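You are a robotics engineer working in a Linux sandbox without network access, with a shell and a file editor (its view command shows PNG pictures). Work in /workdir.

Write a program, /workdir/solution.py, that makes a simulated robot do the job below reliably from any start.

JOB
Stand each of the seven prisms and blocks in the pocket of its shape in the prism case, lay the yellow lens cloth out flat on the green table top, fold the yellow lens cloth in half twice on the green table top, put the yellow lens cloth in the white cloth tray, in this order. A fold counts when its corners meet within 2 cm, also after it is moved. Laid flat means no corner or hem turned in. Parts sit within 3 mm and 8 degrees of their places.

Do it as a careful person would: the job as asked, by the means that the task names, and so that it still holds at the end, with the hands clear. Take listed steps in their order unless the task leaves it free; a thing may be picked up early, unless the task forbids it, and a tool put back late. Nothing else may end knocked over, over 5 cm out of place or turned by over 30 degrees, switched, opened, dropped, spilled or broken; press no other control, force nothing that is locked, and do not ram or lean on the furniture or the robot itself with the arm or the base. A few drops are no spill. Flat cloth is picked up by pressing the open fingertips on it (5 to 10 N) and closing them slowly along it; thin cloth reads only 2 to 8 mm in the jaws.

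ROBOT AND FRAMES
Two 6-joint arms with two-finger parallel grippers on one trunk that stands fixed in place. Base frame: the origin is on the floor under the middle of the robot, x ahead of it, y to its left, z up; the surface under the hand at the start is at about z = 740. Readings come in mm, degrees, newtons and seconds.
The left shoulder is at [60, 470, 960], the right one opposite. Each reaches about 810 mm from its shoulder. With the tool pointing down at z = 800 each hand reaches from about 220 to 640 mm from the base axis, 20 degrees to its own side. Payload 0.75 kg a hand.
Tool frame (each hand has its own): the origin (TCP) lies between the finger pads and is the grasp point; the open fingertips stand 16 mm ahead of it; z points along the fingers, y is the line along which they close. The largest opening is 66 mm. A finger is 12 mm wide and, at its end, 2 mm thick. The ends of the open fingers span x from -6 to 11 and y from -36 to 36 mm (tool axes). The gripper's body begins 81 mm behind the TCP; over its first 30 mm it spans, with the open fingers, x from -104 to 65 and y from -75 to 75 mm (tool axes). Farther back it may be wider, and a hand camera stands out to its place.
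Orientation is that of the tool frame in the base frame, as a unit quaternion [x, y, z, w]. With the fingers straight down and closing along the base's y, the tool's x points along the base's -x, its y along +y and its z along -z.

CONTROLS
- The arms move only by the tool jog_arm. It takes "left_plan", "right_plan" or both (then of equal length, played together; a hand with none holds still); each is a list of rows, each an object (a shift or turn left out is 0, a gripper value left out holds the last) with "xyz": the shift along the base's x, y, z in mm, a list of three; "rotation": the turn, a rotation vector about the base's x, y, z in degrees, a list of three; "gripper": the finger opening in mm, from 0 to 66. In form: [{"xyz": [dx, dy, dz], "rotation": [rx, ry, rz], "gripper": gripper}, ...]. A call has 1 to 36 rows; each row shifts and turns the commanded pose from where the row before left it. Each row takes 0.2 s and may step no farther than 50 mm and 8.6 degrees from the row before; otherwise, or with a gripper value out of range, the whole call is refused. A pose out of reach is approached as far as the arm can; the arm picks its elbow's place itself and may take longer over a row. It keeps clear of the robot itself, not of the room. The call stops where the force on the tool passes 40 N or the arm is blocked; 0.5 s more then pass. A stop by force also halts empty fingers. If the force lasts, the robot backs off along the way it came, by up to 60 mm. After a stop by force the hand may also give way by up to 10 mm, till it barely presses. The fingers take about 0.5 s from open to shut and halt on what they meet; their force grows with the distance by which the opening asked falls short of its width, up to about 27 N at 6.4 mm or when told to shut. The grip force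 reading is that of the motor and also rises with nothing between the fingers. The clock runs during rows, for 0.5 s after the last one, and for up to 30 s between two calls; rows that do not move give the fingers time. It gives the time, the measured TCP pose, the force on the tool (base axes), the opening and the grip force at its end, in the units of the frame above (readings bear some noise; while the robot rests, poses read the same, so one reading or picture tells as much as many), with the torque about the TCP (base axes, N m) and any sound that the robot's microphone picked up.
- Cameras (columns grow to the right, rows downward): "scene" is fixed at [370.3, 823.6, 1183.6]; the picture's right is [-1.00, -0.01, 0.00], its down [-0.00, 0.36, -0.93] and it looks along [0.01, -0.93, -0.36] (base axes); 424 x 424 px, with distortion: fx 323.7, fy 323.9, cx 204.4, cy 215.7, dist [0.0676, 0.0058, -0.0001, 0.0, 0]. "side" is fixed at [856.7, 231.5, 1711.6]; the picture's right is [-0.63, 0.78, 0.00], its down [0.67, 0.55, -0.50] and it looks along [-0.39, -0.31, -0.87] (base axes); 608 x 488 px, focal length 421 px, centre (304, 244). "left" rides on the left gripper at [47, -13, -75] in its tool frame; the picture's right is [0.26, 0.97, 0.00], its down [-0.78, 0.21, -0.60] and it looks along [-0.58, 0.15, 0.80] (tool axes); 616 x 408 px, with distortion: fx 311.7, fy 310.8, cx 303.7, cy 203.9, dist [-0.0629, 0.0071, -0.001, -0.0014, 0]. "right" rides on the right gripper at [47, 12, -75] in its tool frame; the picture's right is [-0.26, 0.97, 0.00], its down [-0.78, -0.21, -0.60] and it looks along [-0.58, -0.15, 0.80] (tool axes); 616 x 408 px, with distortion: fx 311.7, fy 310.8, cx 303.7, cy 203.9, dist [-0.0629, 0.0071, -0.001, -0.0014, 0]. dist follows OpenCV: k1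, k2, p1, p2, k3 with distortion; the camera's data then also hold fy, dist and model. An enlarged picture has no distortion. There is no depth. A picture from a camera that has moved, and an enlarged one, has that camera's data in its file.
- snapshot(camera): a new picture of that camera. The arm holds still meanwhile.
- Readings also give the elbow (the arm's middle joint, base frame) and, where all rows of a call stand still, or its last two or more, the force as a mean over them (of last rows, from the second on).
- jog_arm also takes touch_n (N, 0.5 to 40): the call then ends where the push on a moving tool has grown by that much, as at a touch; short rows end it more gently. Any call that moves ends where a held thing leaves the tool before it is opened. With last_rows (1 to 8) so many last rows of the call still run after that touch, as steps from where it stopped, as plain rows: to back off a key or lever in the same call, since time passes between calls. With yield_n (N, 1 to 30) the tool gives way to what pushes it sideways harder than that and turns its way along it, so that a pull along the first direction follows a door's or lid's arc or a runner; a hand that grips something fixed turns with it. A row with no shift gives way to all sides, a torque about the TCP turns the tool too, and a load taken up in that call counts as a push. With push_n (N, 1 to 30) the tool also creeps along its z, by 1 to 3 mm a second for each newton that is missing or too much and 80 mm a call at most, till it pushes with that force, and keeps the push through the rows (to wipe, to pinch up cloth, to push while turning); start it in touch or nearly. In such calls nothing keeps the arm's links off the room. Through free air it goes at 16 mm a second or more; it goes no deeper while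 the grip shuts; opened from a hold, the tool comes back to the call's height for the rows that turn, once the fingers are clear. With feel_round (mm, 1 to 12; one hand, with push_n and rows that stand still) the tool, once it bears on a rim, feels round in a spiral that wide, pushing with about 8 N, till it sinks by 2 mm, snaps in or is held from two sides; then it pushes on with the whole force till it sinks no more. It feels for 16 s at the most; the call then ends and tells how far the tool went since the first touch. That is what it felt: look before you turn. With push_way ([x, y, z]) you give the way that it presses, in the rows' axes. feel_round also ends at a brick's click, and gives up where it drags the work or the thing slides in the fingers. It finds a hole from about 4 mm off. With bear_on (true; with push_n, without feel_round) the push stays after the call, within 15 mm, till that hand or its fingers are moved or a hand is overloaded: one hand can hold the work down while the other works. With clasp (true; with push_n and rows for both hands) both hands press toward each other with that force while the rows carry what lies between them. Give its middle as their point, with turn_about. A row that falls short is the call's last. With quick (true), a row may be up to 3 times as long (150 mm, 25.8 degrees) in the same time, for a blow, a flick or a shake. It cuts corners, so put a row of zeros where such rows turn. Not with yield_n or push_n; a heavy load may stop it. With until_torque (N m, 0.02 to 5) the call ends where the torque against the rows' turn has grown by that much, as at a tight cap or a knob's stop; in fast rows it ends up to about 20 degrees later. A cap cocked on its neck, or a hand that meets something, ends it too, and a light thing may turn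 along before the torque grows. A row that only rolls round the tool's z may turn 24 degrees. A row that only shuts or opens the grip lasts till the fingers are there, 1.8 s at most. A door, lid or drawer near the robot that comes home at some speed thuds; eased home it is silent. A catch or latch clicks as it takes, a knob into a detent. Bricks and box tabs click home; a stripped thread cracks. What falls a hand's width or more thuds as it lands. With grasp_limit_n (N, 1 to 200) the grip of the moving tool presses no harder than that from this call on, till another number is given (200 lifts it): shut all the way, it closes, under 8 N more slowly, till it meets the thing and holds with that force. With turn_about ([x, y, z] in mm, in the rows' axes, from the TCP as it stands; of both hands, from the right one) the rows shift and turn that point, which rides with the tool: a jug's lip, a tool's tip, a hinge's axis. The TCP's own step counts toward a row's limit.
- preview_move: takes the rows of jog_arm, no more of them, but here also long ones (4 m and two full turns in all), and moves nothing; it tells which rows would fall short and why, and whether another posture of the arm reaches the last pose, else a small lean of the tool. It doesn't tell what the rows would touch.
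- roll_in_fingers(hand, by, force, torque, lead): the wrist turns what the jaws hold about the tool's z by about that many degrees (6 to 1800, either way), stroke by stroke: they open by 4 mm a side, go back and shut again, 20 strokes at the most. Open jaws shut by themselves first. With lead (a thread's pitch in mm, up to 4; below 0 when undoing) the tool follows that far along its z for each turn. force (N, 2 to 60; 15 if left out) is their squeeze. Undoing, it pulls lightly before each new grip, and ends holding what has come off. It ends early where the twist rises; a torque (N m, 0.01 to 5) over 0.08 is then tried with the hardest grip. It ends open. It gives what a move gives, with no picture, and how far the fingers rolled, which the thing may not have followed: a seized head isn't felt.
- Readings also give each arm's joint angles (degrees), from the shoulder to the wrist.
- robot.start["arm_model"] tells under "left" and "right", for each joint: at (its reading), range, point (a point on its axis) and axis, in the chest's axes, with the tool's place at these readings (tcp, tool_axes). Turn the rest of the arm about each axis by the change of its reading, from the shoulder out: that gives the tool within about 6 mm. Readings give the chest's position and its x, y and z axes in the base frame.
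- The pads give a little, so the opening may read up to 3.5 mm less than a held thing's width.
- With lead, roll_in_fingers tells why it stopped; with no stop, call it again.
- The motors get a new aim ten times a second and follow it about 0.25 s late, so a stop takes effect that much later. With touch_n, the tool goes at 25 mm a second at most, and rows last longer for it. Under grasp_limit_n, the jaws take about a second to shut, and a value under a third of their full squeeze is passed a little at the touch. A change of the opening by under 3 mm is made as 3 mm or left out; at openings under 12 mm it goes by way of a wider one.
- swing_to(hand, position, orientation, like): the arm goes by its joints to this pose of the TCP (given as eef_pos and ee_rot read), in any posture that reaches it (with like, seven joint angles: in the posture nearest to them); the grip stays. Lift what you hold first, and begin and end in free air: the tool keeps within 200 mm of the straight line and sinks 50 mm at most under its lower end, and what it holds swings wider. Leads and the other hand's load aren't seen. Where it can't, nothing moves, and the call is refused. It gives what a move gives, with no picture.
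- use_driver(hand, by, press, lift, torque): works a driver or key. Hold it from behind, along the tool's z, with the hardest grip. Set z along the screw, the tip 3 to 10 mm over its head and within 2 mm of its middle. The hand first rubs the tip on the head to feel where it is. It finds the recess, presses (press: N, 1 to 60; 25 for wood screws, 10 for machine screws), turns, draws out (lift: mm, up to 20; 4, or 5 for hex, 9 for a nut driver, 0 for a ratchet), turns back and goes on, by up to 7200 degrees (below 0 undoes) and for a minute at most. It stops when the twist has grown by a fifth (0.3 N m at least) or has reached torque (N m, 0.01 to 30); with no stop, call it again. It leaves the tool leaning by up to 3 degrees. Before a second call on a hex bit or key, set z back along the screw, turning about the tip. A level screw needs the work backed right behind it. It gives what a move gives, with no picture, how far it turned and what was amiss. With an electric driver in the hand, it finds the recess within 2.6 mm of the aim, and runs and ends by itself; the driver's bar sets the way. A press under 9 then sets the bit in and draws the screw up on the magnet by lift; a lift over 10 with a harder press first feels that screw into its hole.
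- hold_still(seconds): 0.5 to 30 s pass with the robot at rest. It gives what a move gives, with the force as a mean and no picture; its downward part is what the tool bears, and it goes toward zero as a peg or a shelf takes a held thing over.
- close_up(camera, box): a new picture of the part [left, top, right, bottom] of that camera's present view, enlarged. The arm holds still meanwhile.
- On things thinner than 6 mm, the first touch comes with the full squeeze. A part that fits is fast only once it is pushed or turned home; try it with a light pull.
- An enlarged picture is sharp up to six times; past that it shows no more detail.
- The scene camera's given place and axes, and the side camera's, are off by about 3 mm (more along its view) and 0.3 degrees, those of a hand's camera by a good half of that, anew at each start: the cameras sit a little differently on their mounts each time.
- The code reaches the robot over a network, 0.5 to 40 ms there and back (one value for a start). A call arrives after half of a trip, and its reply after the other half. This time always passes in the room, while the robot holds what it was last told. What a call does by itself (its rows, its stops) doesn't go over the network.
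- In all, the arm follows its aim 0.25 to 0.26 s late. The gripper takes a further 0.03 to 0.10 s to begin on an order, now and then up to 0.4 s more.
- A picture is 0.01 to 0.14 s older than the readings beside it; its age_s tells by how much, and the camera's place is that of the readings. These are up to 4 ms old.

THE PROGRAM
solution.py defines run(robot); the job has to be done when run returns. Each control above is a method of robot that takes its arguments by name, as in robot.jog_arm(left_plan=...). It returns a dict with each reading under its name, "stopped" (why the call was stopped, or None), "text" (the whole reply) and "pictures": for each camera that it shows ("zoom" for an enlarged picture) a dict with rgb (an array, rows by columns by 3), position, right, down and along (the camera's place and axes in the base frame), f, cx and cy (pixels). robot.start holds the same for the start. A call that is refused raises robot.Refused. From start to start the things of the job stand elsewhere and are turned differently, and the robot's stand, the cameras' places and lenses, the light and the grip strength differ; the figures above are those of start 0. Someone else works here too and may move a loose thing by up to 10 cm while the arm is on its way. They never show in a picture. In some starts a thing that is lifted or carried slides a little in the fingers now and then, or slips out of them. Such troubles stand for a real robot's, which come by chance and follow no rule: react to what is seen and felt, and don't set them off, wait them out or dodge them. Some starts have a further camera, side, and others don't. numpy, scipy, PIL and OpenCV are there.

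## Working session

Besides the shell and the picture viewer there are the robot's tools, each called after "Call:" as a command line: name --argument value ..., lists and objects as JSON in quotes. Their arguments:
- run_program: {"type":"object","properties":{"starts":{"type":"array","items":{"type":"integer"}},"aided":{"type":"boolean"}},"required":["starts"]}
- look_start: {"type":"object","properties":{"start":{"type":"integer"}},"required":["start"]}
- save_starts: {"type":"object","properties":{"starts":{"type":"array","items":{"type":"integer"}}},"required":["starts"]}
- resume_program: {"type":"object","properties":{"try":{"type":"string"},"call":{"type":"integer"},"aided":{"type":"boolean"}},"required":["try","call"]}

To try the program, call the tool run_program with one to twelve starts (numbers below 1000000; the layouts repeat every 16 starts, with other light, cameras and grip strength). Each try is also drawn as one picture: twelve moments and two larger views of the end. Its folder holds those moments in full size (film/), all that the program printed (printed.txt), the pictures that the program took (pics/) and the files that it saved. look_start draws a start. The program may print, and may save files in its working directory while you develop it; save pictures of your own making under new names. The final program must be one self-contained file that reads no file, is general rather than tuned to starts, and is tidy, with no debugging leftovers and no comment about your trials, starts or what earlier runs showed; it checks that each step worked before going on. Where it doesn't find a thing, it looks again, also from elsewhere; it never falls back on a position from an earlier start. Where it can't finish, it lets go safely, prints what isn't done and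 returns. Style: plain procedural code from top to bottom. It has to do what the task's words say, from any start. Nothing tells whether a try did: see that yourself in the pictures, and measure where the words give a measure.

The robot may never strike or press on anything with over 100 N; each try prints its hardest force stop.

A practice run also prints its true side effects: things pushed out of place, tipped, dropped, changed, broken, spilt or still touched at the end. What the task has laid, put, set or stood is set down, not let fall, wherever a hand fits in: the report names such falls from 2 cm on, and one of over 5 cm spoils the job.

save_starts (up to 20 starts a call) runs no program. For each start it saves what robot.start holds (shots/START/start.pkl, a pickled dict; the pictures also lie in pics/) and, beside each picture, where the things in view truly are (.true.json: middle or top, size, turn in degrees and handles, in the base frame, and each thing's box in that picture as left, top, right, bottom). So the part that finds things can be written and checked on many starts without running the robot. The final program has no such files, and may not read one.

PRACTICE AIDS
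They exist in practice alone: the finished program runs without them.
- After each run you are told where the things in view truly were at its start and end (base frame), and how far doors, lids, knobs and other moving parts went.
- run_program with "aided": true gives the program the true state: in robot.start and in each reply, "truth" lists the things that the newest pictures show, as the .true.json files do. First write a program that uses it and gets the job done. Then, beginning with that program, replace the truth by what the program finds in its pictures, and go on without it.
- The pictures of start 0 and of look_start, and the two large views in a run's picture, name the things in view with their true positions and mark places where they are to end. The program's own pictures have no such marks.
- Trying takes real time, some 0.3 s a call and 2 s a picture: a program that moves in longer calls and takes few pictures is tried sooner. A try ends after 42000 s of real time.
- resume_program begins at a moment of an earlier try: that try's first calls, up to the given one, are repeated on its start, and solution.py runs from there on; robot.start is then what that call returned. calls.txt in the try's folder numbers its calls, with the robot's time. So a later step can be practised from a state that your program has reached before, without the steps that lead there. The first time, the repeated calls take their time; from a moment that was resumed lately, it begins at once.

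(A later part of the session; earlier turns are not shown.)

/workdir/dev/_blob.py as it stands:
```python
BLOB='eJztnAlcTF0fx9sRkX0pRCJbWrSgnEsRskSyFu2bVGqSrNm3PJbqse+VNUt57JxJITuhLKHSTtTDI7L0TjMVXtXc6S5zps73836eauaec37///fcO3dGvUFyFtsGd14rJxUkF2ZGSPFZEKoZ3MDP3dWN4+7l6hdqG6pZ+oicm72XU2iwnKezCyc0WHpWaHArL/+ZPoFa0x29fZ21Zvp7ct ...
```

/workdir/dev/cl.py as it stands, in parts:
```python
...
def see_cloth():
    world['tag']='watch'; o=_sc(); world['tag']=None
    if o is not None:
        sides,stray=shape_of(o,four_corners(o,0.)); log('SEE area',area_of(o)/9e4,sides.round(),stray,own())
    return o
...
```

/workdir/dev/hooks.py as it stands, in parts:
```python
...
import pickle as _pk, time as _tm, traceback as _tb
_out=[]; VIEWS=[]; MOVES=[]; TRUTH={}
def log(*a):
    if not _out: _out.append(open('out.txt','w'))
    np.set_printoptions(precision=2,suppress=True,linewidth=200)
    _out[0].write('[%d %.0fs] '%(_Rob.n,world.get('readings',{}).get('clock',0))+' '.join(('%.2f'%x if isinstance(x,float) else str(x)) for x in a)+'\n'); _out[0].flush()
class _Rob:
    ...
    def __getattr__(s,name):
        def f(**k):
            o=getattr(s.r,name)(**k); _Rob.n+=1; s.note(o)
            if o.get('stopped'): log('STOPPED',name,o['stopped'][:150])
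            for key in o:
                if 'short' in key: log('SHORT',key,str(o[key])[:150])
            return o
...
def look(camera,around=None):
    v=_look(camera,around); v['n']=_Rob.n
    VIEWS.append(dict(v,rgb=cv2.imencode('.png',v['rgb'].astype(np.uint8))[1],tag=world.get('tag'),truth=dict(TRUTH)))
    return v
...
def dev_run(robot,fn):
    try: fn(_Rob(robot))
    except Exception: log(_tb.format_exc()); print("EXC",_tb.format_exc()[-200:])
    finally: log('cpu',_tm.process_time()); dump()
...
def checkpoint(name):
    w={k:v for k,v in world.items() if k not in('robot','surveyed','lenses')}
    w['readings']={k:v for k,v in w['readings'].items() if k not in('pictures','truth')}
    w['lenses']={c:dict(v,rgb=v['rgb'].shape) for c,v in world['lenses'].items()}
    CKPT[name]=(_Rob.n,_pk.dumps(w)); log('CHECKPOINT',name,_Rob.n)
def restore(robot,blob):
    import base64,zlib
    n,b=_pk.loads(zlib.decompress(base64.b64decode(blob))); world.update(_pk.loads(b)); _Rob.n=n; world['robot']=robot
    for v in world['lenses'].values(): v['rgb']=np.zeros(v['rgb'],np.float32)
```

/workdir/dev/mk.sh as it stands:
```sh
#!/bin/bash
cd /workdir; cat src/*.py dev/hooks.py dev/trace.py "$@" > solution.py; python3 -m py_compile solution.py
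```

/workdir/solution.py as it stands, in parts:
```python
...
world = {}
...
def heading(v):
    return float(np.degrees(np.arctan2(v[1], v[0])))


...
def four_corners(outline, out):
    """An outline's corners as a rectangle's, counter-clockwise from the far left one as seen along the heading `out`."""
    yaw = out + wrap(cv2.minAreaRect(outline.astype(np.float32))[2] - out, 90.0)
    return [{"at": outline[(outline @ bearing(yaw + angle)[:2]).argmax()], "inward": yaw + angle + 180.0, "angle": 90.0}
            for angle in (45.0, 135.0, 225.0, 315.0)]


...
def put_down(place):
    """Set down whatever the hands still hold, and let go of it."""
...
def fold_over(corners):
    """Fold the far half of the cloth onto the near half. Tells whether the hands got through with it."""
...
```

```bash
cd /workdir && cat src/70_cloth.py src/20_move.py
```

```text
# ---------------------------------------------------------------- seeing the cloth and the tray

CLOTH_SIDE, TRAY_SIDE, TRAY_HEIGHT = 290.0, 210.0, 25.0
MAP_STEP = 2.0
MAP = grid_on((150, -800), (950, 600), MAP_STEP, TABLE_Z + 1.5)
SQUARE = np.array([[1.0, 1], [-1, 1], [-1, -1], [1, -1]]) / 2


def cloth_mask(view):
    r, g, b = np.moveaxis(cv2.GaussianBlur(view["rgb"], (0, 0), 0.6) + 4.0, -1, 0).clip(1.0)
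    return (r * g > 3.0 * b * b) & (r > 0.9 * g) & (r < 1.55 * g) & (g > 35)


def largest_patch(mask):
    labels = ndimage.label(mask)[0]
    return ndimage.binary_fill_holes(labels == 1 + np.bincount(labels.ravel(), minlength=2)[1:].argmax())


def depth_in(region):
    """How far each cell of the map lies inside a region; below zero outside it."""
    inner, outer = (cv2.distanceTransform(part.astype(np.uint8), cv2.DIST_L2, 5) for part in (region, ~region))
    return (inner - outer - np.where(region, 0.5, -0.5)).clip(-500, 500) * MAP_STEP


def map_at(values, points):
    cells = (np.asarray(points, float)[..., :2] - MAP[0, 0, :2]) / MAP_STEP
    return ndimage.map_coordinates(values, [cells[..., 1], cells[..., 0]], order=1, mode="nearest")


def region_of(polygon):
    cells = (np.asarray(polygon)[:, :2] - MAP[0, 0, :2]) / MAP_STEP * 16
    return cv2.fillPoly(np.zeros(MAP.shape[:2], np.uint8), [cells.round().astype(np.int32)], 1, shift=4) > 0


def outline_of(region):
    """Points round a region of the map, counter-clockwise and 2 mm apart."""
    contours = cv2.findContours(region.astype(np.uint8), cv2.RETR_EXTERNAL, cv2.CHAIN_APPROX_NONE)[0]
    line = max(contours, key=len)[::-1, 0] * MAP_STEP + MAP[0, 0, :2]
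    line = ndimage.gaussian_filter1d(line, 0.8, axis=0, mode="wrap")
    line = np.r_[line, line[:1]]
    marks = np.r_[0.0, np.cumsum(np.linalg.norm(np.diff(line, axis=0), axis=1))]
    return np.array([np.interp(np.arange(0.0, marks[-1] - 1.0, 2.0), marks, axis) for axis in line.T]).T


def rectangle(place, length, width):
    """The corners of a level rectangle round a pose, counter-clockwise from its far left one."""
    return apply(place, np.c_[SQUARE * [length, width], np.zeros(4)])


def swing_all(goals, floor=TABLE_Z + 70.0, grip=66.0):
    """Take hands through free air to their joints, together."""
    tracks = {hand: swing_track(hand, q, floor, ()) for hand, q in goals.items()}
    follow(pace(tracks, 45.0), {hand: [grip] for hand in goals})
    return all(gap(tool(hand), tool_at(hand, q))[0] < 15.0 or swing(hand, q, floor) for hand, q in goals.items())


def rest(hand):
    return posture_for(hand, (world[hand]["shoulder"] + [280.0, 0.0, 60.0], pointing(0.0, 15.0)))


def watch(spot, distance=510.0):
    """Pictures of a spot of the table from high above, taken by the hands that are near enough."""
    target, goals = lifted(spot, TABLE_Z), {}
    reach = {hand: np.linalg.norm((target - world[hand]["shoulder"])[:2]) for hand in HANDS}
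    near = [hand for hand in HANDS if reach[hand] <= max(770.0, min(reach.values()))]
    for hand in near:
        outward = heading(target - world[hand]["shoulder"])
        goals[hand] = viewpoint(hand, target, distance, sight_line(outward, 18.0), (305, 95 + 50 * len(near)), outward)
    near = [hand for hand in near if goals[hand] is not None]
    swing_all({hand: goals[hand] if hand in near else rest(hand) for hand in HANDS})
    return [look(hand) for hand in near]


def chart(views):
    """Maps of the cloth, of the bare table and of all that the views show."""
    yellow, seen = share_seen(views, [cloth_mask(view) for view in views], MAP)
    green = share_seen(views, [table_and_glass(view)[0] for view in views], MAP)[0]
    return largest_patch(yellow > np.maximum(0.3, 1.1 * green)), green > 0.3, seen > 0.5


def see_cloth():
    """The cloth's outline, from as many views as it takes to see all of it; None if it is nowhere on the table."""
    views, spot, outline = [], world["cloth"], None
    elsewhere = [(450, -50), (520, -380), (520, 250), (680, -250), (420, -600), (420, 550)]
    for _ in range(7):
        views += watch(spot)
        cloth, _, seen = chart(views)
        if cloth.sum() * MAP_STEP ** 2 < 5000.0:
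            spot = elsewhere[0]
            elsewhere = elsewhere[1:] + [spot]
            continue
        outline, world["cloth"] = outline_of(cloth), MAP[cloth].mean(axis=0)
        cut = outline[map_at(depth_in(seen), outline) < 3.0]
        if len(cut) < 3:
            break
        spot = cut[np.linalg.norm(cut - spot[:2], axis=1).argmax()]
    return outline


def area_of(outline):
    return cv2.contourArea(outline.astype(np.float32))


def four_corners(outline, out):
    """An outline's corners as a rectangle's, counter-clockwise from the far left one as seen along the heading `out`."""
    yaw = out + wrap(cv2.minAreaRect(outline.astype(np.float32))[2] - out, 90.0)
    return [{"at": outline[(outline @ bearing(yaw + angle)[:2]).argmax()], "inward": yaw + angle + 180.0, "angle": 90.0}
            for angle in (45.0, 135.0, 225.0, 315.0)]


def shape_of(outline, corners):
    """The lengths of the left, near, right and far side between four corners, and how far the outline strays from them."""
    points = np.array([corner["at"] for corner in corners])
    stray = max(abs(cv2.pointPolygonTest(points.astype(np.float32), point, True)) for point in outline.tolist())
    return np.linalg.norm(np.roll(points, -1, axis=0) - points, axis=1), stray


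def find_tray(views):
    """The pose of the tray's floor, by matching a white square on the green; None if the views do not show it."""
    greens = [table_and_glass(view)[0] for view in views]
    whites = [(view["rgb"].min(axis=2) > 85) & ~green & ~cloth_mask(view) for view, green in zip(views, greens)]
    white, green = (share_seen(views, masks, MAP + (TRAY_HEIGHT - 4.0) * UP)[0] for masks in (whites, greens))
    evidence, half, best = np.float32(white * (MAP[..., 0] > 200.0) - green), 90, (0.0, None)
    for yaw in np.arange(-45.0, 45.0, 1.5):
        pattern = np.zeros((2 * half + 1, 2 * half + 1), np.float32)
        for side, value in ((TRAY_SIDE + 40.0, -1.0), (TRAY_SIDE, 1.0), (TRAY_SIDE - 70.0, 0.3)):
            corners = (SQUARE @ turn(2, yaw)[:2, :2].T * side / MAP_STEP + half) * 16
            cv2.fillPoly(pattern, [corners.round().astype(np.int32)], value, shift=4)
        _, score, _, (x, y) = cv2.minMaxLoc(cv2.filter2D(evidence, -1, pattern / np.abs(pattern).sum()))
        if score > best[0]:
            best = (score, (lifted(MAP[y, x], TABLE_Z + 3.0), turn(2, yaw)))
    return best[1] if best[0] > 0.4 else None


def corners_along(outline):
    """The convex corners of an outline, each with its place, inward bisector and angle."""
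    def angles(reach):
        ahead, behind = np.roll(outline, -reach, axis=0) - outline, np.roll(outline, reach, axis=0) - outline
        return np.degrees(np.arctan2(behind[:, 1], behind[:, 0]) - np.arctan2(ahead[:, 1], ahead[:, 0])) % 360, ahead

    wide, ahead = angles(14)
    fine = angles(6)[0]
    blunt = wide + fine
    peaks = np.flatnonzero((blunt == ndimage.minimum_filter1d(blunt, 21, mode="wrap")) & (wide < 150))
    return [{"at": outline[k], "inward": heading(ahead[k]) + wide[k] / 2, "angle": wide[k],
             "doubt": abs(wide[k] - 92.0) + 0.7 * abs(fine[k] - 98.0)} for k in peaks]


def in_the_way(corners):
    """How far the tray has to go to the right, along its own side, to leave room for a cloth with these corners."""
    return (-(corners - world["tray"][0]) @ world["tray"][1][:, 1]).max(axis=-1) + TRAY_SIDE / 2 + 28.0


def choose_place(length, width):
    """The pose at which a rectangle of cloth has room, within reach of both hands; the tray may have to give way."""
    room = depth_in(world["free"] | (MAP[..., 1] < world["tray"][0][1] + 160.0) & (MAP[..., 0] > 235.0))
    clear = depth_in(~region_of(rectangle(world["case"], *2 * CASE_HALF[:2])))
    middles, best = grid_on((380, -250), (520, 200), 5.0, TABLE_Z).reshape(-1, 1, 3), (np.inf, None)
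    for yaw in range(-30, 31, 5):
        corners = rectangle((np.zeros(3), turn(2, yaw)), length, width)
        rim = middles + along_outline(corners[:, :2], 20.0, 0.0)[0]
        nearest, push = map_at(clear, rim).min(axis=1), in_the_way(middles + corners)
        cost = 2.0 * (18.0 - map_at(room, rim).min(axis=1)).clip(0) + 0.4 * abs(yaw)
        cost += 3.0 * (25.0 - nearest).clip(0) + 0.4 * (55.0 - nearest).clip(0)
        cost += 0.3 * (20.0 - map_at(clear, rim + 60.0 * bearing(yaw)).min(axis=1)).clip(0)
        cost += 3.0 * (250.0 - rim[..., 0].min(axis=1)).clip(0) + np.where(push > 0, 12.0 + 0.1 * push, 0.0)
        for hand, own in zip(HANDS, (corners[:2], corners[2:])):
            reach = np.linalg.norm((middles + own - world[hand]["shoulder"])[..., :2], axis=2).max(axis=1)
            cost += 0.1 * (reach - 560.0).clip(0) + 0.4 * (reach - 670.0).clip(0) + 10.0 * (reach - 715.0).clip(0)
        best = min(best, (cost.min(), (middles[cost.argmin(), 0], turn(2, yaw))), key=lambda option: option[0])
    return best[1]


# ---------------------------------------------------------------- moving the arms

# A joint rests short of its command: its weight sags it, and friction holds it anywhere in a band.
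# An arm's "slack" tells where in that band each joint is, from -1 to 1.
SAG = np.array([0.0, 0.17, 0.125, 0.5, 0.6, 0.0])
BAND = np.array([0.15, 0.50, 0.48, 0.12, 0.20, 0.15])
BAND_PER_LOAD = np.array([0.0, 0.09, 0.0, 0.0, 0.0, 0.0])


def friction_band(hand, q):
    return BAND + BAND_PER_LOAD * np.abs(gravity_load(hand, q))


def command_for(hand, q, slack):
    return q - SAG * gravity_load(hand, q) + slack * friction_band(hand, q)


def take_readings(reply, commands=None):
    """Note a reply; `commands` holds the last joint command of each hand that was moved."""
    world["readings"] = reply
    for hand in HANDS:
        arm = world[hand]
        q = read_joints(hand, reply)
        if commands and hand in commands:
            command = q if reply["stopped"] else commands[hand]
            slack = (command - command_for(hand, q, 0.0)) / friction_band(hand, q)
            arm["slack"] = np.clip(slack, -1.0, 1.0)
        arm["q"] = q
    return reply


def rows_along(hand, path):
    """The rows that lead the joints through `path`, and the last joint command."""
    arm = world[hand]
    q, slack = arm["q"], arm["slack"]
    command = command_for(hand, q, slack)
    pose, rows = chain(hand, command)[0], []
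    for target in path:
        moving = np.abs(target - q) > 0.03
        slack, q = np.where(moving, np.sign(target - q), slack), np.where(moving, target, q)
        command = command_for(hand, target, slack)
        ahead = chain(hand, command)[0]
        rows.append({"xyz": ahead[0] - pose[0], "rotation": to_rotvec(ahead[1] @ pose[1].T)})
        pose = ahead
    return rows, command


def within_row_limits(rows):
    """Carry what exceeds a row's limits over to the next row."""
    shift, twist, result = np.zeros(3), np.eye(3), []
    for row in rows:
        shift, twist = shift + row["xyz"], to_matrix(row["rotation"]) @ twist
        step = shift * min(1.0, 49.0 / (np.linalg.norm(shift) + 1e-9))
        rotvec = to_rotvec(twist)
        rotvec *= min(1.0, 8.5 / (np.linalg.norm(rotvec) + 1e-9))
        shift, twist = shift - step, twist @ to_matrix(-rotvec)
        result.append(dict(row, xyz=step.tolist(), rotation=rotvec.tolist()))
    return result


def follow(paths, grips=None, **options):
    """Lead one or both hands through joint paths of equal length; `grips` gives openings row by row."""
    count = len(next(iter(paths.values())))
    for first in range(0, count, 36):
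        plans, commands = {}, {}
        for hand, path in paths.items():
            rows, commands[hand] = rows_along(hand, path[first:first + 36])
            for row, grip in zip(rows, (grips or {}).get(hand, [])[first:first + 36]):
                row["gripper"] = float(np.clip(grip, 0.0, 66.0))
            plans[hand + "_plan"] = within_row_limits(rows)
        reply = take_readings(world["robot"].jog_arm(**plans, **options), commands)
        if reply["stopped"]:
            return False
    return True


def pace(tracks, speed):
    """Rows for dense joint tracks of equal length: at most `speed` mm a row, easing in and out."""
    effort = 0.0
    for hand, track in tracks.items():
        poses = [chain(hand, q)[0] for q in track]
        steps = np.array([gap(a, b) for a, b in zip(poses, poses[1:])])
        swing = np.abs(np.diff(track, axis=0)).max(axis=1)
        effort = np.maximum(effort, np.max([steps[:, 0] / speed, steps[:, 1] / 7.0, swing / 12.0], axis=0))
    marks = np.r_[0.0, np.cumsum(effort + 1e-9)]
    count = int(np.ceil(marks[-1])) + (2 if marks[-1] > 1.0 else 1 if marks[-1] > 0.3 else 0)
    weights = np.minimum(np.minimum(np.arange(1, count + 1) / 2.0, np.arange(count, 0, -1) / 2.5), 1.0)
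    at = np.cumsum(weights) / weights.sum() * marks[-1]
    return {hand: np.array([np.interp(at, marks, joint) for joint in np.array(track).T]).T
            for hand, track in tracks.items()}


def straight_track(hand, poses, q=None, steps=8):
    """Joints along straight lines through `poses`, from q on; None where the arm cannot follow them."""
    track = [world[hand]["q"] if q is None else q]
    for goal in poses:
        origin = tool_at(hand, track[-1])
        for t in np.arange(1, steps + 1) / steps:
            ahead = joints_for(hand, blend(origin, goal, t), track[-1], margin=0.5)
            if ahead is None or np.abs(ahead - track[-1]).max() > 60.0:
                return None
            track.append(ahead)
    return np.array(track)


def move(goals, speed=30.0, grips=None, **options):
    """Move hands in straight lines through their lists of poses. Tells whether they got through."""
    tracks = {hand: straight_track(hand, poses) for hand, poses in goals.items()}
    if any(track is None for track in tracks.values()):
        return False
    return follow(pace(tracks, speed), {hand: [grip] for hand, grip in (grips or {}).items()}, **options)


def settle(goals, tolerance=1.0, tries=3):
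    """Bring hands to their poses, correcting until they are within `tolerance`."""
    for _ in range(tries):
        off = {hand: [pose] for hand, pose in goals.items()
               if np.max(np.array(gap(tool(hand), pose)) / [1.0, 0.6]) > tolerance}
        if not off or not move(off, speed=15.0):
            break
    return all(gap(tool(hand), pose)[0] < 3.0 * tolerance for hand, pose in goals.items())


def set_grips(grips, rows=1, **options):
    """Open or shut fingers, evenly over some rows, with the arms at rest."""
    plans = {hand + "_plan": [{"gripper": float(np.clip(g, 0.0, 66.0))}
                              for g in np.linspace(opening(hand), grip, rows + 1)[1:]]
             for hand, grip in grips.items()}
    return take_readings(world["robot"].jog_arm(**plans, **options))


# A finger's sections in the tool frame: z, least and greatest x, and its inner and outer y from the pad.
FINGER = np.array([[-75.0, -25, 23, 5, 28], [-51, -36, 27, 4, 28], [-34, -29, 13, 3, 24], [16, -7, 5.5, 0, 2.5]])
# The rest of the hand as boxes (middle and half size): rail, camera, housing and wrist.
BODY = np.array([[[0, 0, -95], [33, 77, 16]], [[42, 0, -89], [23, 25, 11]],
                 [[-75, 0, -118], [40, 27, 22]], [[0, 0, -175], [42, 45, 65]]], float)


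def box_corners(centre, half):
    return np.asarray(centre, float) + np.array(list(itertools.product((-1, 1), repeat=3))) * half


def finger_corners(section, gape, side):
    z, x_low, x_high, y_in, y_out = section
    return np.array([[x, side * (gape / 2 + y), z] for x in (x_low, x_high) for y in (y_in, y_out)])


BODY_CORNERS = np.concatenate([box_corners(*box) for box in BODY])


def lowest_point(pose, gape=66.0, load=()):
    """Height of the lowest point of the hand and of the points `load` (tool frame) that it carries."""
    fingers = [finger_corners(section, gape, side) for section in FINGER for side in (-1, 1)]
    return apply(pose, np.concatenate([BODY_CORNERS, *fingers, np.reshape(load, (-1, 3))]))[:, 2].min()


def clearance(pose, gape, points):
    """Distance from the hand, with the space between its fingers, to the nearest of some points."""
    local = apply(inverse(pose), np.reshape(points, (-1, 3)))
    x, y, z = local.T
    x_low, x_high, _, y_out = (np.interp(z, FINGER[:, 0], column) for column in FINGER[:, 1:].T)
    beyond = [np.c_[np.maximum(x_low - x, x - x_high), np.abs(y) - gape / 2 - y_out, np.abs(z + 30.0) - 46.0]]
    beyond += [np.abs(local - middle) - half for middle, half in BODY]
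    return min(np.linalg.norm(part.clip(0), axis=1).min(initial=np.inf) for part in beyond)


def swing_track(hand, goal, floor, load):
    """Joints from here to the joints `goal`, arched to keep the hand above `floor`; a load is kept at that height."""
    track = np.linspace(world[hand]["q"], goal, 25)
    ends = [lowest_point(tool_at(hand, q), load=load) for q in track[[0, -1]]]
    for k, way in enumerate(track[1:-1], 1):
        least = min(floor, ends[0] + 25.0 * k, ends[1] + 25.0 * (24 - k))
        most = max(floor, ends[0] - 10.0 * k, ends[1] - 10.0 * (24 - k)) if len(load) else np.inf
        for _ in range(6):
            pose = tool_at(hand, way)
            height = lowest_point(pose, load=load)
            lack = np.clip(height, least, most) - height
            if abs(lack) < 1.0:
                break
            way[1] -= np.degrees(lack / max(np.linalg.norm((pose[0] - world[hand]["shoulder"])[:2]), 250.0))
    return track


def swing(hand, goal, floor=TABLE_Z + 70.0, speed=45.0, grip=None, load=()):
    """Take a hand through free air to the joints `goal`. Tells whether it arrived."""
    for _ in range(2):
        follow(pace({hand: swing_track(hand, goal, floor, load)}, speed), None if grip is None else {hand: [grip]})
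        if gap(tool(hand), tool_at(hand, goal))[0] < 15.0 and np.abs(world[hand]["q"] - goal).max() < 25.0:
            return True
    return False
```

Call:
resume_program --try "027_start1" --call 154 --aided true

```text
start 1: the program ran to its end; ended at 347 s after 43 calls; force stops 0; side effects: none; picture: runs/028_start1/film.png
truly, at the start (base frame, mm): prism case middle [589.0, 359.0, 749.0], turned -54.0 degrees; triangular prism middle [312.0, 317.0, 761.0], turned -65.0 degrees; half round block middle [307.0, 475.0, 761.0], turned -98.0 degrees; right angle prism middle [387.0, 527.0, 761.0], turned 12.0 degrees; oblong block middle [303.0, 395.0, 761.0], turned -10.0 degrees; round rod lens middle [398.0, 250.0, 755.0], turned 97.0 degrees; splitter cube middle [365.0, 428.0, 761.0], turned -70.0 degrees; trapezoid prism middle [383.0, 337.0, 761.0], turned 130.0 degrees; yellow lens cloth middle [562.0, -253.0, 755.0], its own corners [[566.0, -176.0, 741.0], [595.0, -231.0, 742.0], [619.0, -382.0, 741.0], [512.0, -257.0, 745.0]], 23% lying open; green table top top [635.0, 350.0, 740.0], turned -90.0 degrees; white cloth tray inside top [383.0, -244.0, 743.0], turned -106.0 degrees; white cloth tray middle [383.0, -244.0, 752.0], turned -106.0 degrees; black pad middle [335.0, 400.0, 743.0], turned -90.0 degrees
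truly, at the end (base frame, mm): prism case middle [589.0, 359.0, 749.0], turned -54.0 degrees; triangular prism middle [312.0, 317.0, 761.0], turned -65.0 degrees; half round block middle [307.0, 475.0, 761.0], turned -98.0 degrees; right angle prism middle [387.0, 527.0, 761.0], turned 12.0 degrees; oblong block middle [303.0, 395.0, 761.0], turned -10.0 degrees; round rod lens middle [398.0, 250.0, 755.0], turned 97.0 degrees; splitter cube middle [365.0, 428.0, 761.0], turned -70.0 degrees; trapezoid prism middle [383.0, 337.0, 761.0], turned 130.0 degrees; yellow lens cloth middle [416.0, 64.0, 741.0], its own corners [[300.0, 231.0, 751.0], [257.0, -45.0, 741.0], [530.0, -101.0, 744.0], [582.0, 182.0, 741.0]], 96% lying open; green table top top [635.0, 350.0, 740.0], turned -90.0 degrees; white cloth tray inside top [383.0, -244.0, 743.0], turned -106.0 degrees; white cloth tray middle [383.0, -244.0, 752.0], turned -106.0 degrees; black pad middle [335.0, 400.0, 743.0], turned -90.0 degrees
```

```bash
cd /workdir && cat runs/028_start1/out.txt | cut -c1-260; cat dev/top.py dev/cc.py
```

```text
[157 297s] SEE area 0.91 [285. 277. 267. 282.] 10.73 ([[299, 226, 754], [257, -46, 741], [529, -103, 745], [583, 180, 741]], 0.97, 754.0)
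[160 300s]  inspect {'l': ([305.0, 221.0], [307.0, 216.0], -100, 0, 12), 'r': ([264.0, -54.0], [263.0, -53.0], 80, 0, 21)}
[163 303s]  inspect {'l': ([585.0, 168.0], [586.0, 170.0], -100, 30, 11), 'r': ([526.0, -107.0], [530.0, -106.0], 80, 15, 6)}
[168 310s] PINCH l style 0 off -45 lean 30 ang 90 k3 d10 z0 new open 15.20
[168 310s] PINCH r style 0 off 45 lean 15 ang 90 k2 d2 z4 new open 15.10
[173 316s]  inspect {'l': ([586.0, 170.0], [586.0, 171.0], -100, 30, 11), 'r': ([530.0, -106.0], [529.0, -108.0], 80, 15, 6)}
[178 323s] PINCH l style 1 off -45 lean 30 ang 90 k3 d8 z0 new open 21.10
[178 323s] PINCH r style 1 off 45 lean 15 ang 90 k2 d2 z3 new open 19.60
[183 328s]  inspect {'l': ([586.0, 171.0], [587.0, 170.0], -100, 30, 11), 'r': ([529.0, -108.0], [532.0, -109.0], 80, 15, 6)}
[187 336s] PINCH l style 2 off -45 lean 30 ang 90 k3 d9 z0 new open 7.30
[187 336s] PINCH r style 2 off 45 lean 15 ang 90 k2 d3 z2 new open 0.00
[190 340s]  HELD {'l': ([557.0, 167.0, 747.0], 7.3, [(3, [10.0, 11.0, -7.0])])}
[192 343s]   pinch () -> False open 24.3 23.7
[192 343s] fold_over () -> False open 24.3 23.7
[197 346s] SEE area 0.90 [277. 282. 271. 279.] 9.57 ([[300, 231, 751], [257, -45, 741], [530, -101, 744], [582, 182, 741]], 0.96, 751.0)
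[197 346s] CHECKPOINT fold1 197
[197 346s] cpu 2.18
# top.py cols width run...  : top-down crops of every watch, with true corners
exec(open('/workdir/dev/off.py').read())
cols,w=int(sys.argv[1]),int(sys.argv[2]); ims=[]
for run in sys.argv[3:]:
    L=load(run); groups=[]
    for v in L['views']:
        if v['tag']=='watch':
            if groups and v['n']==groups[-1][-1]['n']+1: groups[-1].append(v)
            else: groups.append([v])
    row=[]
    for g in groups:
        vs=[dec(v) for v in g]; cloth=chart(vs)[0]; P=MAP[cloth][:,:2]; c=(P.min(0)+P.max(0))/2
        G=grid_on(c-230,c+230,1.25,741.5); acc=0; ws=0
        for v in vs[::-1]:
            px=project(v,G); wt=sample(~finger_mask(v),px)[...,None]*(1 if v is vs[-1] else .01); acc=acc+wt*sample(v['rgb'],px); ws=ws+wt
        im=acc/np.maximum(ws,1e-6); m=im.mean(); im=np.ascontiguousarray(((im-m)*1.4+135).clip(0,255).astype(np.uint8).transpose(1,0,2)[::-1,::-1])
        px=lambda p:(int((c[1]+230-p[1])/1.25),int((c[0]+230-p[0])/1.25))
        for k in corners_along(outline_of(cloth)): cv2.circle(im,px(k['at']),7,(0,0,255),1)
        T=g[-1]['truth'].get('yellow lens cloth')
        if T:
            for k,p in enumerate(T['own_corners']): cv2.circle(im,px(p),3,(255,0,0),-1); cv2.putText(im,str(k),(px(p)[0]+6,px(p)[1]),0,.6,(200,0,0),2)
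        cv2.putText(im,'%s %d'%(run[9:],g[-1]['n']),(3,20),0,.7,(0,0,0),2); row.append(im)
    while len(row)%cols: row.append(row[0]*0)
    ims+=row
show(ims,cols,w)
# cc.py cols width run tag[,tag] from to : crops of hand views round the nearest true corner
exec(open('/workdir/dev/off.py').read())
cols,w,tags=int(sys.argv[1]),int(sys.argv[2]),sys.argv[3].split(','); ims=[]
for spec in sys.argv[4:]:
  run,a,b=spec.split(':'); a,b=int(a),int(b); L=load(run)
  for v in L['views']:
    if str(v['tag']) in tags and a<=v['n']<=b:
        d=dec(v); T=np.array(v['truth']['yellow lens cloth']['own_corners']); t=apply(tool_at(v['camera'],v['q']),TIP); k=np.linalg.norm(T-t,axis=1).argmin()
        c=project(d,T[k]); s=d['focal']*42/np.linalg.norm(T[k]-d['pose'][0])
        M=np.array([[w/2/s,0,w/2-c[0]*w/2/s],[0,w/2/s,w/2-c[1]*w/2/s]]); im=cv2.warpAffine(d['rgb'],M,(w,w),flags=cv2.INTER_CUBIC); im=np.ascontiguousarray((im*150/np.percentile(im,70)).clip(0,255).astype(np.uint8))
        cv2.circle(im,(w//2,w//2),2,(255,0,0),-1); cv2.putText(im,'%d %s k%d z%d'%(v['n'],v['camera'][0],k,T[k,2]-741),(3,16),0,.55,(255,0,255),2); ims.append(im)
show(ims,cols,w); print(len(ims))
```

```bash
cd /workdir && ls runs/028_start1; sed -n 1,200p runs/028_start1/calls.txt | tail -45 | cut -c1-330
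```

```text
calls.txt
film
film.png
log.pkl
out.txt
pics
printed.txt
solution.py
153 296.3 s snapshot
154 296.4 s snapshot
155 297.4 s jog_arm
156 297.4 s snapshot
157 297.4 s snapshot
158 300.4 s jog_arm
159 300.5 s snapshot
160 300.6 s snapshot
161 303.0 s jog_arm
162 303.0 s snapshot
163 303.1 s snapshot
164 305.5 s jog_arm
165 306.4 s jog_arm
166 307.2 s jog_arm
167 308.7 s jog_arm
168 310.4 s jog_arm
169 312.4 s jog_arm
170 314.4 s jog_arm
171 315.9 s jog_arm
172 315.9 s snapshot
173 316.0 s snapshot
174 318.4 s jog_arm
175 319.5 s jog_arm
176 320.2 s jog_arm
177 321.8 s jog_arm
178 323.3 s jog_arm
179 324.4 s jog_arm
180 326.4 s jog_arm
181 327.9 s jog_arm
182 328.0 s snapshot
183 328.0 s snapshot
184 330.6 s jog_arm
185 331.5 s jog_arm
186 333.0 s jog_arm
187 335.8 s jog_arm
188 337.9 s jog_arm
189 339.9 s jog_arm
190 339.9 s snapshot
191 341.3 s jog_arm
192 343.2 s jog_arm
193 343.2 s snapshot
194 343.3 s snapshot
195 346.5 s jog_arm
196 346.5 s snapshot
197 346.5 s snapshot
```

```bash
cd /workdir && python3 - <<'E'
s=open('dev/hooks.py').read()
s=s.replace("            for key in o:\n","            if k.get('push_n') and VERBOSE: log('TEXT',o['text'][:900].replace('\\n',' | '))\n            for key in o:\n").replace("_out=[];","VERBOSE=False; _out=[];")
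open('dev/hooks.py','w').write(s)
E
cat > dev/e29.py <<'E'
ORDER=[0,1,2]; VERBOSE=True
def main(robot):
    restore(robot,BLOB); o=see_cloth()
    fold_over(four_corners(o,heading(world['place'][1][:,0]))); put_down(world['place']); world['tag']='after'; look('left'); look('right'); o=see_cloth(); checkpoint('fold1')
def run(robot): dev_run(robot,main)
E
dev/mk.sh dev/_blob.py dev/cl.py dev/e29.py; cat dev/trace.py; git -C /workdir log --oneline 2>/dev/null | head -3; grep -n "push_n" runs/027_start1/solution.py
```

```text
def _short(x):
    if isinstance(x,tuple) and len(x)==2 and isinstance(x[0],np.ndarray) and x[0].shape==(3,) and getattr(x[1],'shape',0)==(3,3):
        return '<%s tilt%.0f yaw%.0f>'%(np.round(x[0],1).tolist(),np.degrees(np.arccos(np.clip(x[1][2,2],-1,1))),heading(x[1][:,0]))
    if isinstance(x,(tuple,list)): return '('+', '.join(_short(y) for y in x[:6])+')'
    if isinstance(x,dict): return 'view' if 'rgb' in x else '{'+', '.join(k[:6]+':'+_short(v) for k,v in x.items())+'}'
    if isinstance(x,np.ndarray): return str(np.round(x,1).tolist()) if x.size<13 else 'arr'+str(x.shape)
    if isinstance(x,(float,np.floating)): return '%.2f'%x
    return str(x)[:40]
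_depth=[0]
def trace(*names,args=3):
    for n in names:
        def mk(n,f):
            def g(*a,**k):
                _depth[0]+=1
                try: r=f(*a,**k)
                finally: _depth[0]-=1
                log('  '*_depth[0]+n,_short(a[:args]),'->',_short(r),'open %.1f %.1f'%(opening('left'),opening('right')))
                return r
            return g
        globals()[n]=mk(n,globals()[n])
1738:    take_readings(world["robot"].jog_arm(push_n=7.0, push_way=[0, 0, -1], **{hand + "_plan": rows for hand in chosen}))
```

Call:
resume_program --try "027_start1" --call 154 --aided true

```text
start 1: the program ran to its end; ended at 327 s after 28 calls; force stops 0; side effects: none; picture: runs/029_start1/film.png
truly, at the start (base frame, mm): prism case middle [589.0, 359.0, 749.0], turned -54.0 degrees; triangular prism middle [312.0, 317.0, 761.0], turned -65.0 degrees; half round block middle [307.0, 475.0, 761.0], turned -98.0 degrees; right angle prism middle [387.0, 527.0, 761.0], turned 12.0 degrees; oblong block middle [303.0, 395.0, 761.0], turned -10.0 degrees; round rod lens middle [398.0, 250.0, 755.0], turned 97.0 degrees; splitter cube middle [365.0, 428.0, 761.0], turned -70.0 degrees; trapezoid prism middle [383.0, 337.0, 761.0], turned 130.0 degrees; yellow lens cloth middle [562.0, -253.0, 755.0], its own corners [[566.0, -176.0, 741.0], [595.0, -231.0, 742.0], [619.0, -382.0, 741.0], [512.0, -257.0, 745.0]], 23% lying open; green table top top [635.0, 350.0, 740.0], turned -90.0 degrees; white cloth tray inside top [383.0, -244.0, 743.0], turned -106.0 degrees; white cloth tray middle [383.0, -244.0, 752.0], turned -106.0 degrees; black pad middle [335.0, 400.0, 743.0], turned -90.0 degrees
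truly, at the end (base frame, mm): prism case middle [589.0, 359.0, 749.0], turned -54.0 degrees; triangular prism middle [312.0, 317.0, 761.0], turned -65.0 degrees; half round block middle [307.0, 475.0, 761.0], turned -98.0 degrees; right angle prism middle [387.0, 527.0, 761.0], turned 12.0 degrees; oblong block middle [303.0, 395.0, 761.0], turned -10.0 degrees; round rod lens middle [398.0, 250.0, 755.0], turned 97.0 degrees; splitter cube middle [365.0, 428.0, 761.0], turned -70.0 degrees; trapezoid prism middle [383.0, 337.0, 761.0], turned 130.0 degrees; yellow lens cloth middle [415.0, 61.0, 742.0], its own corners [[299.0, 226.0, 754.0], [257.0, -46.0, 741.0], [525.0, -104.0, 746.0], [585.0, 176.0, 741.0]], 96% lying open; green table top top [635.0, 350.0, 740.0], turned -90.0 degrees; white cloth tray inside top [383.0, -244.0, 743.0], turned -106.0 degrees; white cloth tray middle [383.0, -244.0, 752.0], turned -106.0 degrees; black pad middle [335.0, 400.0, 743.0], turned -90.0 degrees
```

```bash
cd /workdir && cat runs/029_start1/out.txt | cut -c1-1100; sed -n 1725,1740p runs/027_start1/solution.py
```

```text
[157 297s] SEE area 0.91 [284. 279. 268. 280.] 10.51 ([[299, 226, 754], [257, -46, 741], [529, -103, 745], [583, 180, 741]], 0.97, 754.0)
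[160 300s]  inspect {'l': ([306.0, 222.0], [301.0, 212.0], -100, 0, 12), 'r': ([264.0, -54.0], [264.0, -54.0], 80, 0, 21)}
[163 303s]  inspect {'l': ([586.0, 167.0], [586.0, 171.0], -100, 30, 11), 'r': ([528.0, -107.0], [530.0, -106.0], 80, 15, 6)}
[168 309s] TEXT clock: 311.5 | left_eef_pos: [568.8, 179.7, 753.1] | left_ee_rot: [0.738, 0.629, -0.225, 0.09] | left_force: [-13.2, 6.1, 8.6] | left_moment: [-0.14, -0.44, 0.22] | left_opening: 10.3 | left_gripper_force: 2.1 | left_joint angles: [20.6, 69.1, 0.0, 36.7, 28.3, 79.3, -85.1] | left_elbow: [341.9, 363.9, 1010.9] | left hand out of reach, approached as far as the arm can: row 7 (row 7: joint 2 at its end (1 is at the shoulder); short by 2.0 mm and 3.0 degrees) | right_eef_pos: [520.8, -92.5, 756.8] | right_ee_rot: [-0.629, 0.761, 0.149, 0.056] | right_force: [-13.3, -10.9, 9.7] | right_moment: [-0.06, -0.26, -0.07] | right_opening: 12.3 | right_gripper_force: 0.1 | right_joint angles: [33.5, 62.7, 0.0, 46.5, 19.2, 67.4, -52.6] | right_elbow: [304.9, -307.9, 1045.0] | left joints allow a turn about the tool's z of: [90.0, -260.0] | right joints allow a turn about the tool's z of: [220.0, -120.0] | chest position: [0.0, -0.2, 959.9]
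[168 312s] PINCH l style 0 off -45 lean 30 ang 90 k3 d8 z0 new open 10.30
[168 312s] PINCH r style 0 off 45 lean 15 ang 90 k2 d2 z4 new open 12.30
[168 312s]   pinch () -> True open 10.3 12.3
[175 321s]  HELD {'l': ([318.0, 205.0, 748.0], 13.0, [(0, [-19.0, 21.0, 6.0])]), 'r': ([284.0, -50.0, 750.0], 12.3, [(1, [-27.0, 4.0, -9.0])])}
[177 324s] fold_over () -> True open 24.1 24.1
[182 327s] SEE area 0.90 [287. 279. 264. 279.] 10.47 ([[299, 226, 754], [257, -46, 741], [525, -104, 746], [585, 176, 741]], 0.96, 754.0)
[182 327s] CHECKPOINT fold1 182
[182 327s] cpu 2.16

def press_and_close(chosen):
    """Press the open fingertips on the cloth's corners and close them slowly."""
    def poses(height):
        return {hand: tip_pose(way["point"] + height * UP, way["yaw"], way["lean"]) for hand, way in chosen.items()}

    high = {hand: shifted(pose, -0.5 * chosen[hand]["lean"] * bearing(chosen[hand]["yaw"])) for hand, pose in poses(42.0).items()}
    move({hand: [high[hand], pose] for hand, pose in poses(12.0).items()}, 15.0, {hand: PINCH_GAPE for hand in chosen})
    settle(poses(7.0), 1.5, 2)
    if max(gap(tool(hand), pose)[0] for hand, pose in poses(7.0).items()) > 15.0:
        return
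    move({hand: [pose] for hand, pose in poses(-3.0).items()}, 4.0)
    rows = [{"gripper": float(g)} for g in np.r_[[PINCH_GAPE] * 2, np.linspace(PINCH_GAPE, 0.0, 8)[1:], 0.0]]
    take_readings(world["robot"].jog_arm(push_n=7.0, push_way=[0, 0, -1], **{hand + "_plan": rows for hand in chosen}))
    if world["readings"]["stopped"]:
        set_grips({hand: 0.0 for hand in chosen})
```

```bash
cd /workdir && cat src/10_arm.py
```

```text
"""Stand seven prisms in their case, then spread a lens cloth, fold it twice and put it in its tray.

All lengths are in mm and all angles in degrees. A pose is a pair (position, rotation matrix).
"""
import itertools

import cv2
import numpy as np
from scipy import ndimage
from scipy.optimize import least_squares, linear_sum_assignment
from scipy.spatial import cKDTree
from scipy.spatial.transform import Rotation

HANDS = ("left", "right")
TABLE_Z = 740.0
UP = np.array([0.0, 0.0, 1.0])

# What the program knows at the moment: the robot, its last readings, and a record for each arm.
world = {}


# ---------------------------------------------------------------- geometry

def unit(v):
    v = np.asarray(v, float)
    return v / (np.linalg.norm(v, axis=-1, keepdims=True) + 1e-12)


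def turn(axis, angle):
    """Rotation matrix about the base axis 0, 1 or 2."""
    c, s = np.cos(np.radians(angle)), np.sin(np.radians(angle))
    i, j = (axis + 1) % 3, (axis + 2) % 3
    R = np.eye(3)
    R[i, i] = R[j, j] = c
    R[j, i], R[i, j] = s, -s
    return R


def to_matrix(rotvec):
    return cv2.Rodrigues(np.radians(np.asarray(rotvec, float)))[0]


def to_rotvec(R):
    return Rotation.from_matrix(R).as_rotvec(degrees=True)


def heading(v):
    return float(np.degrees(np.arctan2(v[1], v[0])))


def bearing(angle):
    return np.array([np.cos(np.radians(angle)), np.sin(np.radians(angle)), 0.0])


def wrap(angle, period=360.0):
    return (angle + period / 2) % period - period / 2


def lifted(xy, z):
    return np.array([xy[0], xy[1], z], float)


def pointing(yaw, lean=0.0):
    """Fingers down, leaning by `lean` toward the heading `yaw`, and closing across that heading."""
    return turn(2, yaw) @ turn(1, 180.0 - lean)


def compose(a, b):
    return a[0] + a[1] @ b[0], a[1] @ b[1]


def inverse(a):
    return -a[1].T @ a[0], a[1].T


def apply(pose, points):
    return np.asarray(points, float) @ pose[1].T + pose[0]


def blend(a, b, t):
    return a[0] + t * (b[0] - a[0]), to_matrix(t * to_rotvec(b[1] @ a[1].T)) @ a[1]


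def gap(a, b):
    """Distance and angle between two poses."""
    return float(np.linalg.norm(a[0] - b[0])), float(np.linalg.norm(to_rotvec(a[1] @ b[1].T)))


# ---------------------------------------------------------------- the arms' kinematics

UPPER_ARM, ELBOW_SET, FOREARM, HAND_LENGTH = 305.9, 11.22, 299.9, 199.8
JOINTS = [0, 1, 3, 4, 5, 6]
JOINT_LOW = np.array([-175.0, -104.0, 25.0, -175.0, -105.0, -175.0])
JOINT_HIGH = np.array([175.0, 70.0, 178.0, 175.0, 126.0, 175.0])
SENSE = {"left": np.array([-1, 1, 1, -1, 1, -1.0]), "right": np.ones(6)}
TOOL_AXES = turn(1, 90.0)


def chain(hand, q):
    """Tool pose, elbow and wrist of the ideal arm at the joint angles q."""
    q = q * SENSE[hand]
    waist = turn(2, q[0])
    elbow = world[hand]["shoulder"] + waist @ turn(1, q[1] + ELBOW_SET)[:, 2] * UPPER_ARM
    forearm = waist @ turn(1, q[1] + q[2] - 90.0)
    wrist = elbow + forearm[:, 0] * FOREARM
    R = forearm @ turn(0, q[3]) @ turn(1, q[4]) @ turn(0, q[5]) @ TOOL_AXES
    return (wrist + R[:, 2] * HAND_LENGTH, R), elbow, wrist


def ideal_joints(hand, pose, near):
    """Joint angles of the ideal arm for a pose, with the wrist's posture nearest to `near`; None beyond reach."""
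    d = pose[0] - pose[1][:, 2] * HAND_LENGTH - world[hand]["shoulder"]
    span, rise = np.linalg.norm(d), np.degrees(np.arctan2(d[2], np.hypot(d[0], d[1])))
    if not 60.0 < span < UPPER_ARM + FOREARM - 0.5:
        return None
    at_shoulder = np.degrees(np.arccos((UPPER_ARM ** 2 + span ** 2 - FOREARM ** 2) / (2 * UPPER_ARM * span)))
    at_wrist = np.degrees(np.arccos((FOREARM ** 2 + span ** 2 - UPPER_ARM ** 2) / (2 * FOREARM * span)))
    waist, shoulder, pitch = heading(d), 90.0 - rise - at_shoulder - ELBOW_SET, at_wrist - rise
    W = (turn(2, waist) @ turn(1, pitch)).T @ pose[1] @ TOOL_AXES.T
    bend = np.degrees(np.arccos(np.clip(W[0, 0], -1, 1)))
    roll, spin = heading([-W[2, 0], W[1, 0]]), heading([W[0, 2], W[0, 1]])
    options = [np.array([waist, shoulder, pitch + 90.0 - shoulder, *w]) * SENSE[hand]
               for w in ((roll, bend, spin), (wrap(roll + 180.0), -bend, wrap(spin + 180.0)))]
    return min(options, key=lambda q: np.abs(q - near)[3:5].sum())


def gravity_load(hand, q):
    """Rough torque of the arm's weight on each joint, in N m."""
    (_, R), elbow, wrist = chain(hand, q)
    shoulder, waist = world[hand]["shoulder"], q[0] * SENSE[hand][0]
    out, along = bearing(waist), unit(wrist - elbow)
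    hand_centre = wrist + 90.0 * R[:, 2] - 15.0 * R[:, 0]
    moment = np.cross(hand_centre - wrist, -UP) * 0.009
    pitch_axis = to_matrix(along * q[3] * SENSE[hand][3]) @ bearing(waist + 90.0)
    at_elbow = ((hand_centre - elbow) * 0.009 + (wrist - elbow) * 0.0035) @ out
    at_shoulder = at_elbow + (elbow - shoulder) @ out * 0.020
    return np.array([0.0, at_shoulder, at_elbow, moment @ along, moment @ pitch_axis, moment @ R[:, 2]]) * SENSE[hand]


# The calibration of an arm: joint zeros, joint flex, shift and tilt of its foot, shift and tilt of its camera.
ZEROS, FLEX, FOOT_SHIFT, FOOT_TILT, LENS_SHIFT, LENS_TILT = (
    slice(0, 6), slice(6, 12), slice(12, 15), slice(15, 18), slice(18, 21), slice(21, 24))
CALIBRATION_SPREAD = np.array([1.0, 0.8, 0.8, 3.0, 2.0, 3.0] + [0.01, 0.06, 0.1, 0.5, 0.5, 0.01]
                              + [1.0] * 3 + [0.3] * 3 + [2.0] * 3 + [0.2] * 3)


def foot_pose(hand, calibration):
    R, shoulder = to_matrix(calibration[FOOT_TILT]), world[hand]["shoulder"]
    return shoulder - R @ shoulder + calibration[FOOT_SHIFT], R


def tool_at(hand, q, calibration=None, load=None):
    """Where the tool truly is when the joints read q."""
    c = world[hand]["calibration"] if calibration is None else calibration
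    load = gravity_load(hand, q) if load is None else load
    return compose(foot_pose(hand, c), chain(hand, q + c[ZEROS] + c[FLEX] * load)[0])


def camera_mount(hand, calibration=None):
    c = world[hand]["calibration"] if calibration is None else calibration
    position, R = world[hand]["mount"]
    return position + c[LENS_SHIFT], to_matrix(c[LENS_TILT]) @ R


def joints_for(hand, pose, near=None, margin=2.0):
    """Joint readings that truly bring the tool to a pose; None if it is out of reach."""
    c = world[hand]["calibration"]
    near = world[hand]["q"] if near is None else near
    q = ideal_joints(hand, compose(inverse(foot_pose(hand, c)), pose), near + c[ZEROS])
    if q is None:
        return None
    q = q - c[ZEROS] - c[FLEX] * gravity_load(hand, q - c[ZEROS])
    room = np.array([1.0, 1.0, 4.0, 3.0, 2.0, 3.0]) * margin
    return q if np.all((q > JOINT_LOW + room) & (q < JOINT_HIGH - room)) else None


def posture_for(hand, pose, margin=2.0):
    """Joints for a pose with the wrist bent the usual way and clear of its straight position; else None."""
    q = joints_for(hand, pose, np.array([0.0, 0.0, 0.0, 0.0, 90.0, 0.0]), margin)
    return q if q is not None and q[4] > 14.0 and abs(q[3]) < 110.0 else None


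def tool(hand):
    return tool_at(hand, world[hand]["q"])


def opening(hand):
    return world["readings"][hand + "_opening"]


def read_joints(hand, readings):
    """Joint angles, sharpened with the finer readings of the elbow and the tool."""
    q = np.array(readings[hand + "_joint angles"], float)[JOINTS]
    R = Rotation.from_quat(readings[hand + "_ee_rot"]).as_matrix()

    def misfit(x):
        (position, axes), elbow, _ = chain(hand, x)
        twist = axes @ R.T
        return np.r_[(x - q) / 0.04, (position - readings[hand + "_eef_pos"]) / 0.15,
                     (elbow - readings[hand + "_elbow"]) / 0.2, (twist - twist.T)[[2, 0, 1], [1, 2, 0]] / 0.0016]

    r = misfit(q)
    slope = np.array([(misfit(q + 0.01 * e) - r) / 0.01 for e in np.eye(6)]).T
    return q - np.linalg.lstsq(slope, r, rcond=None)[0]
```

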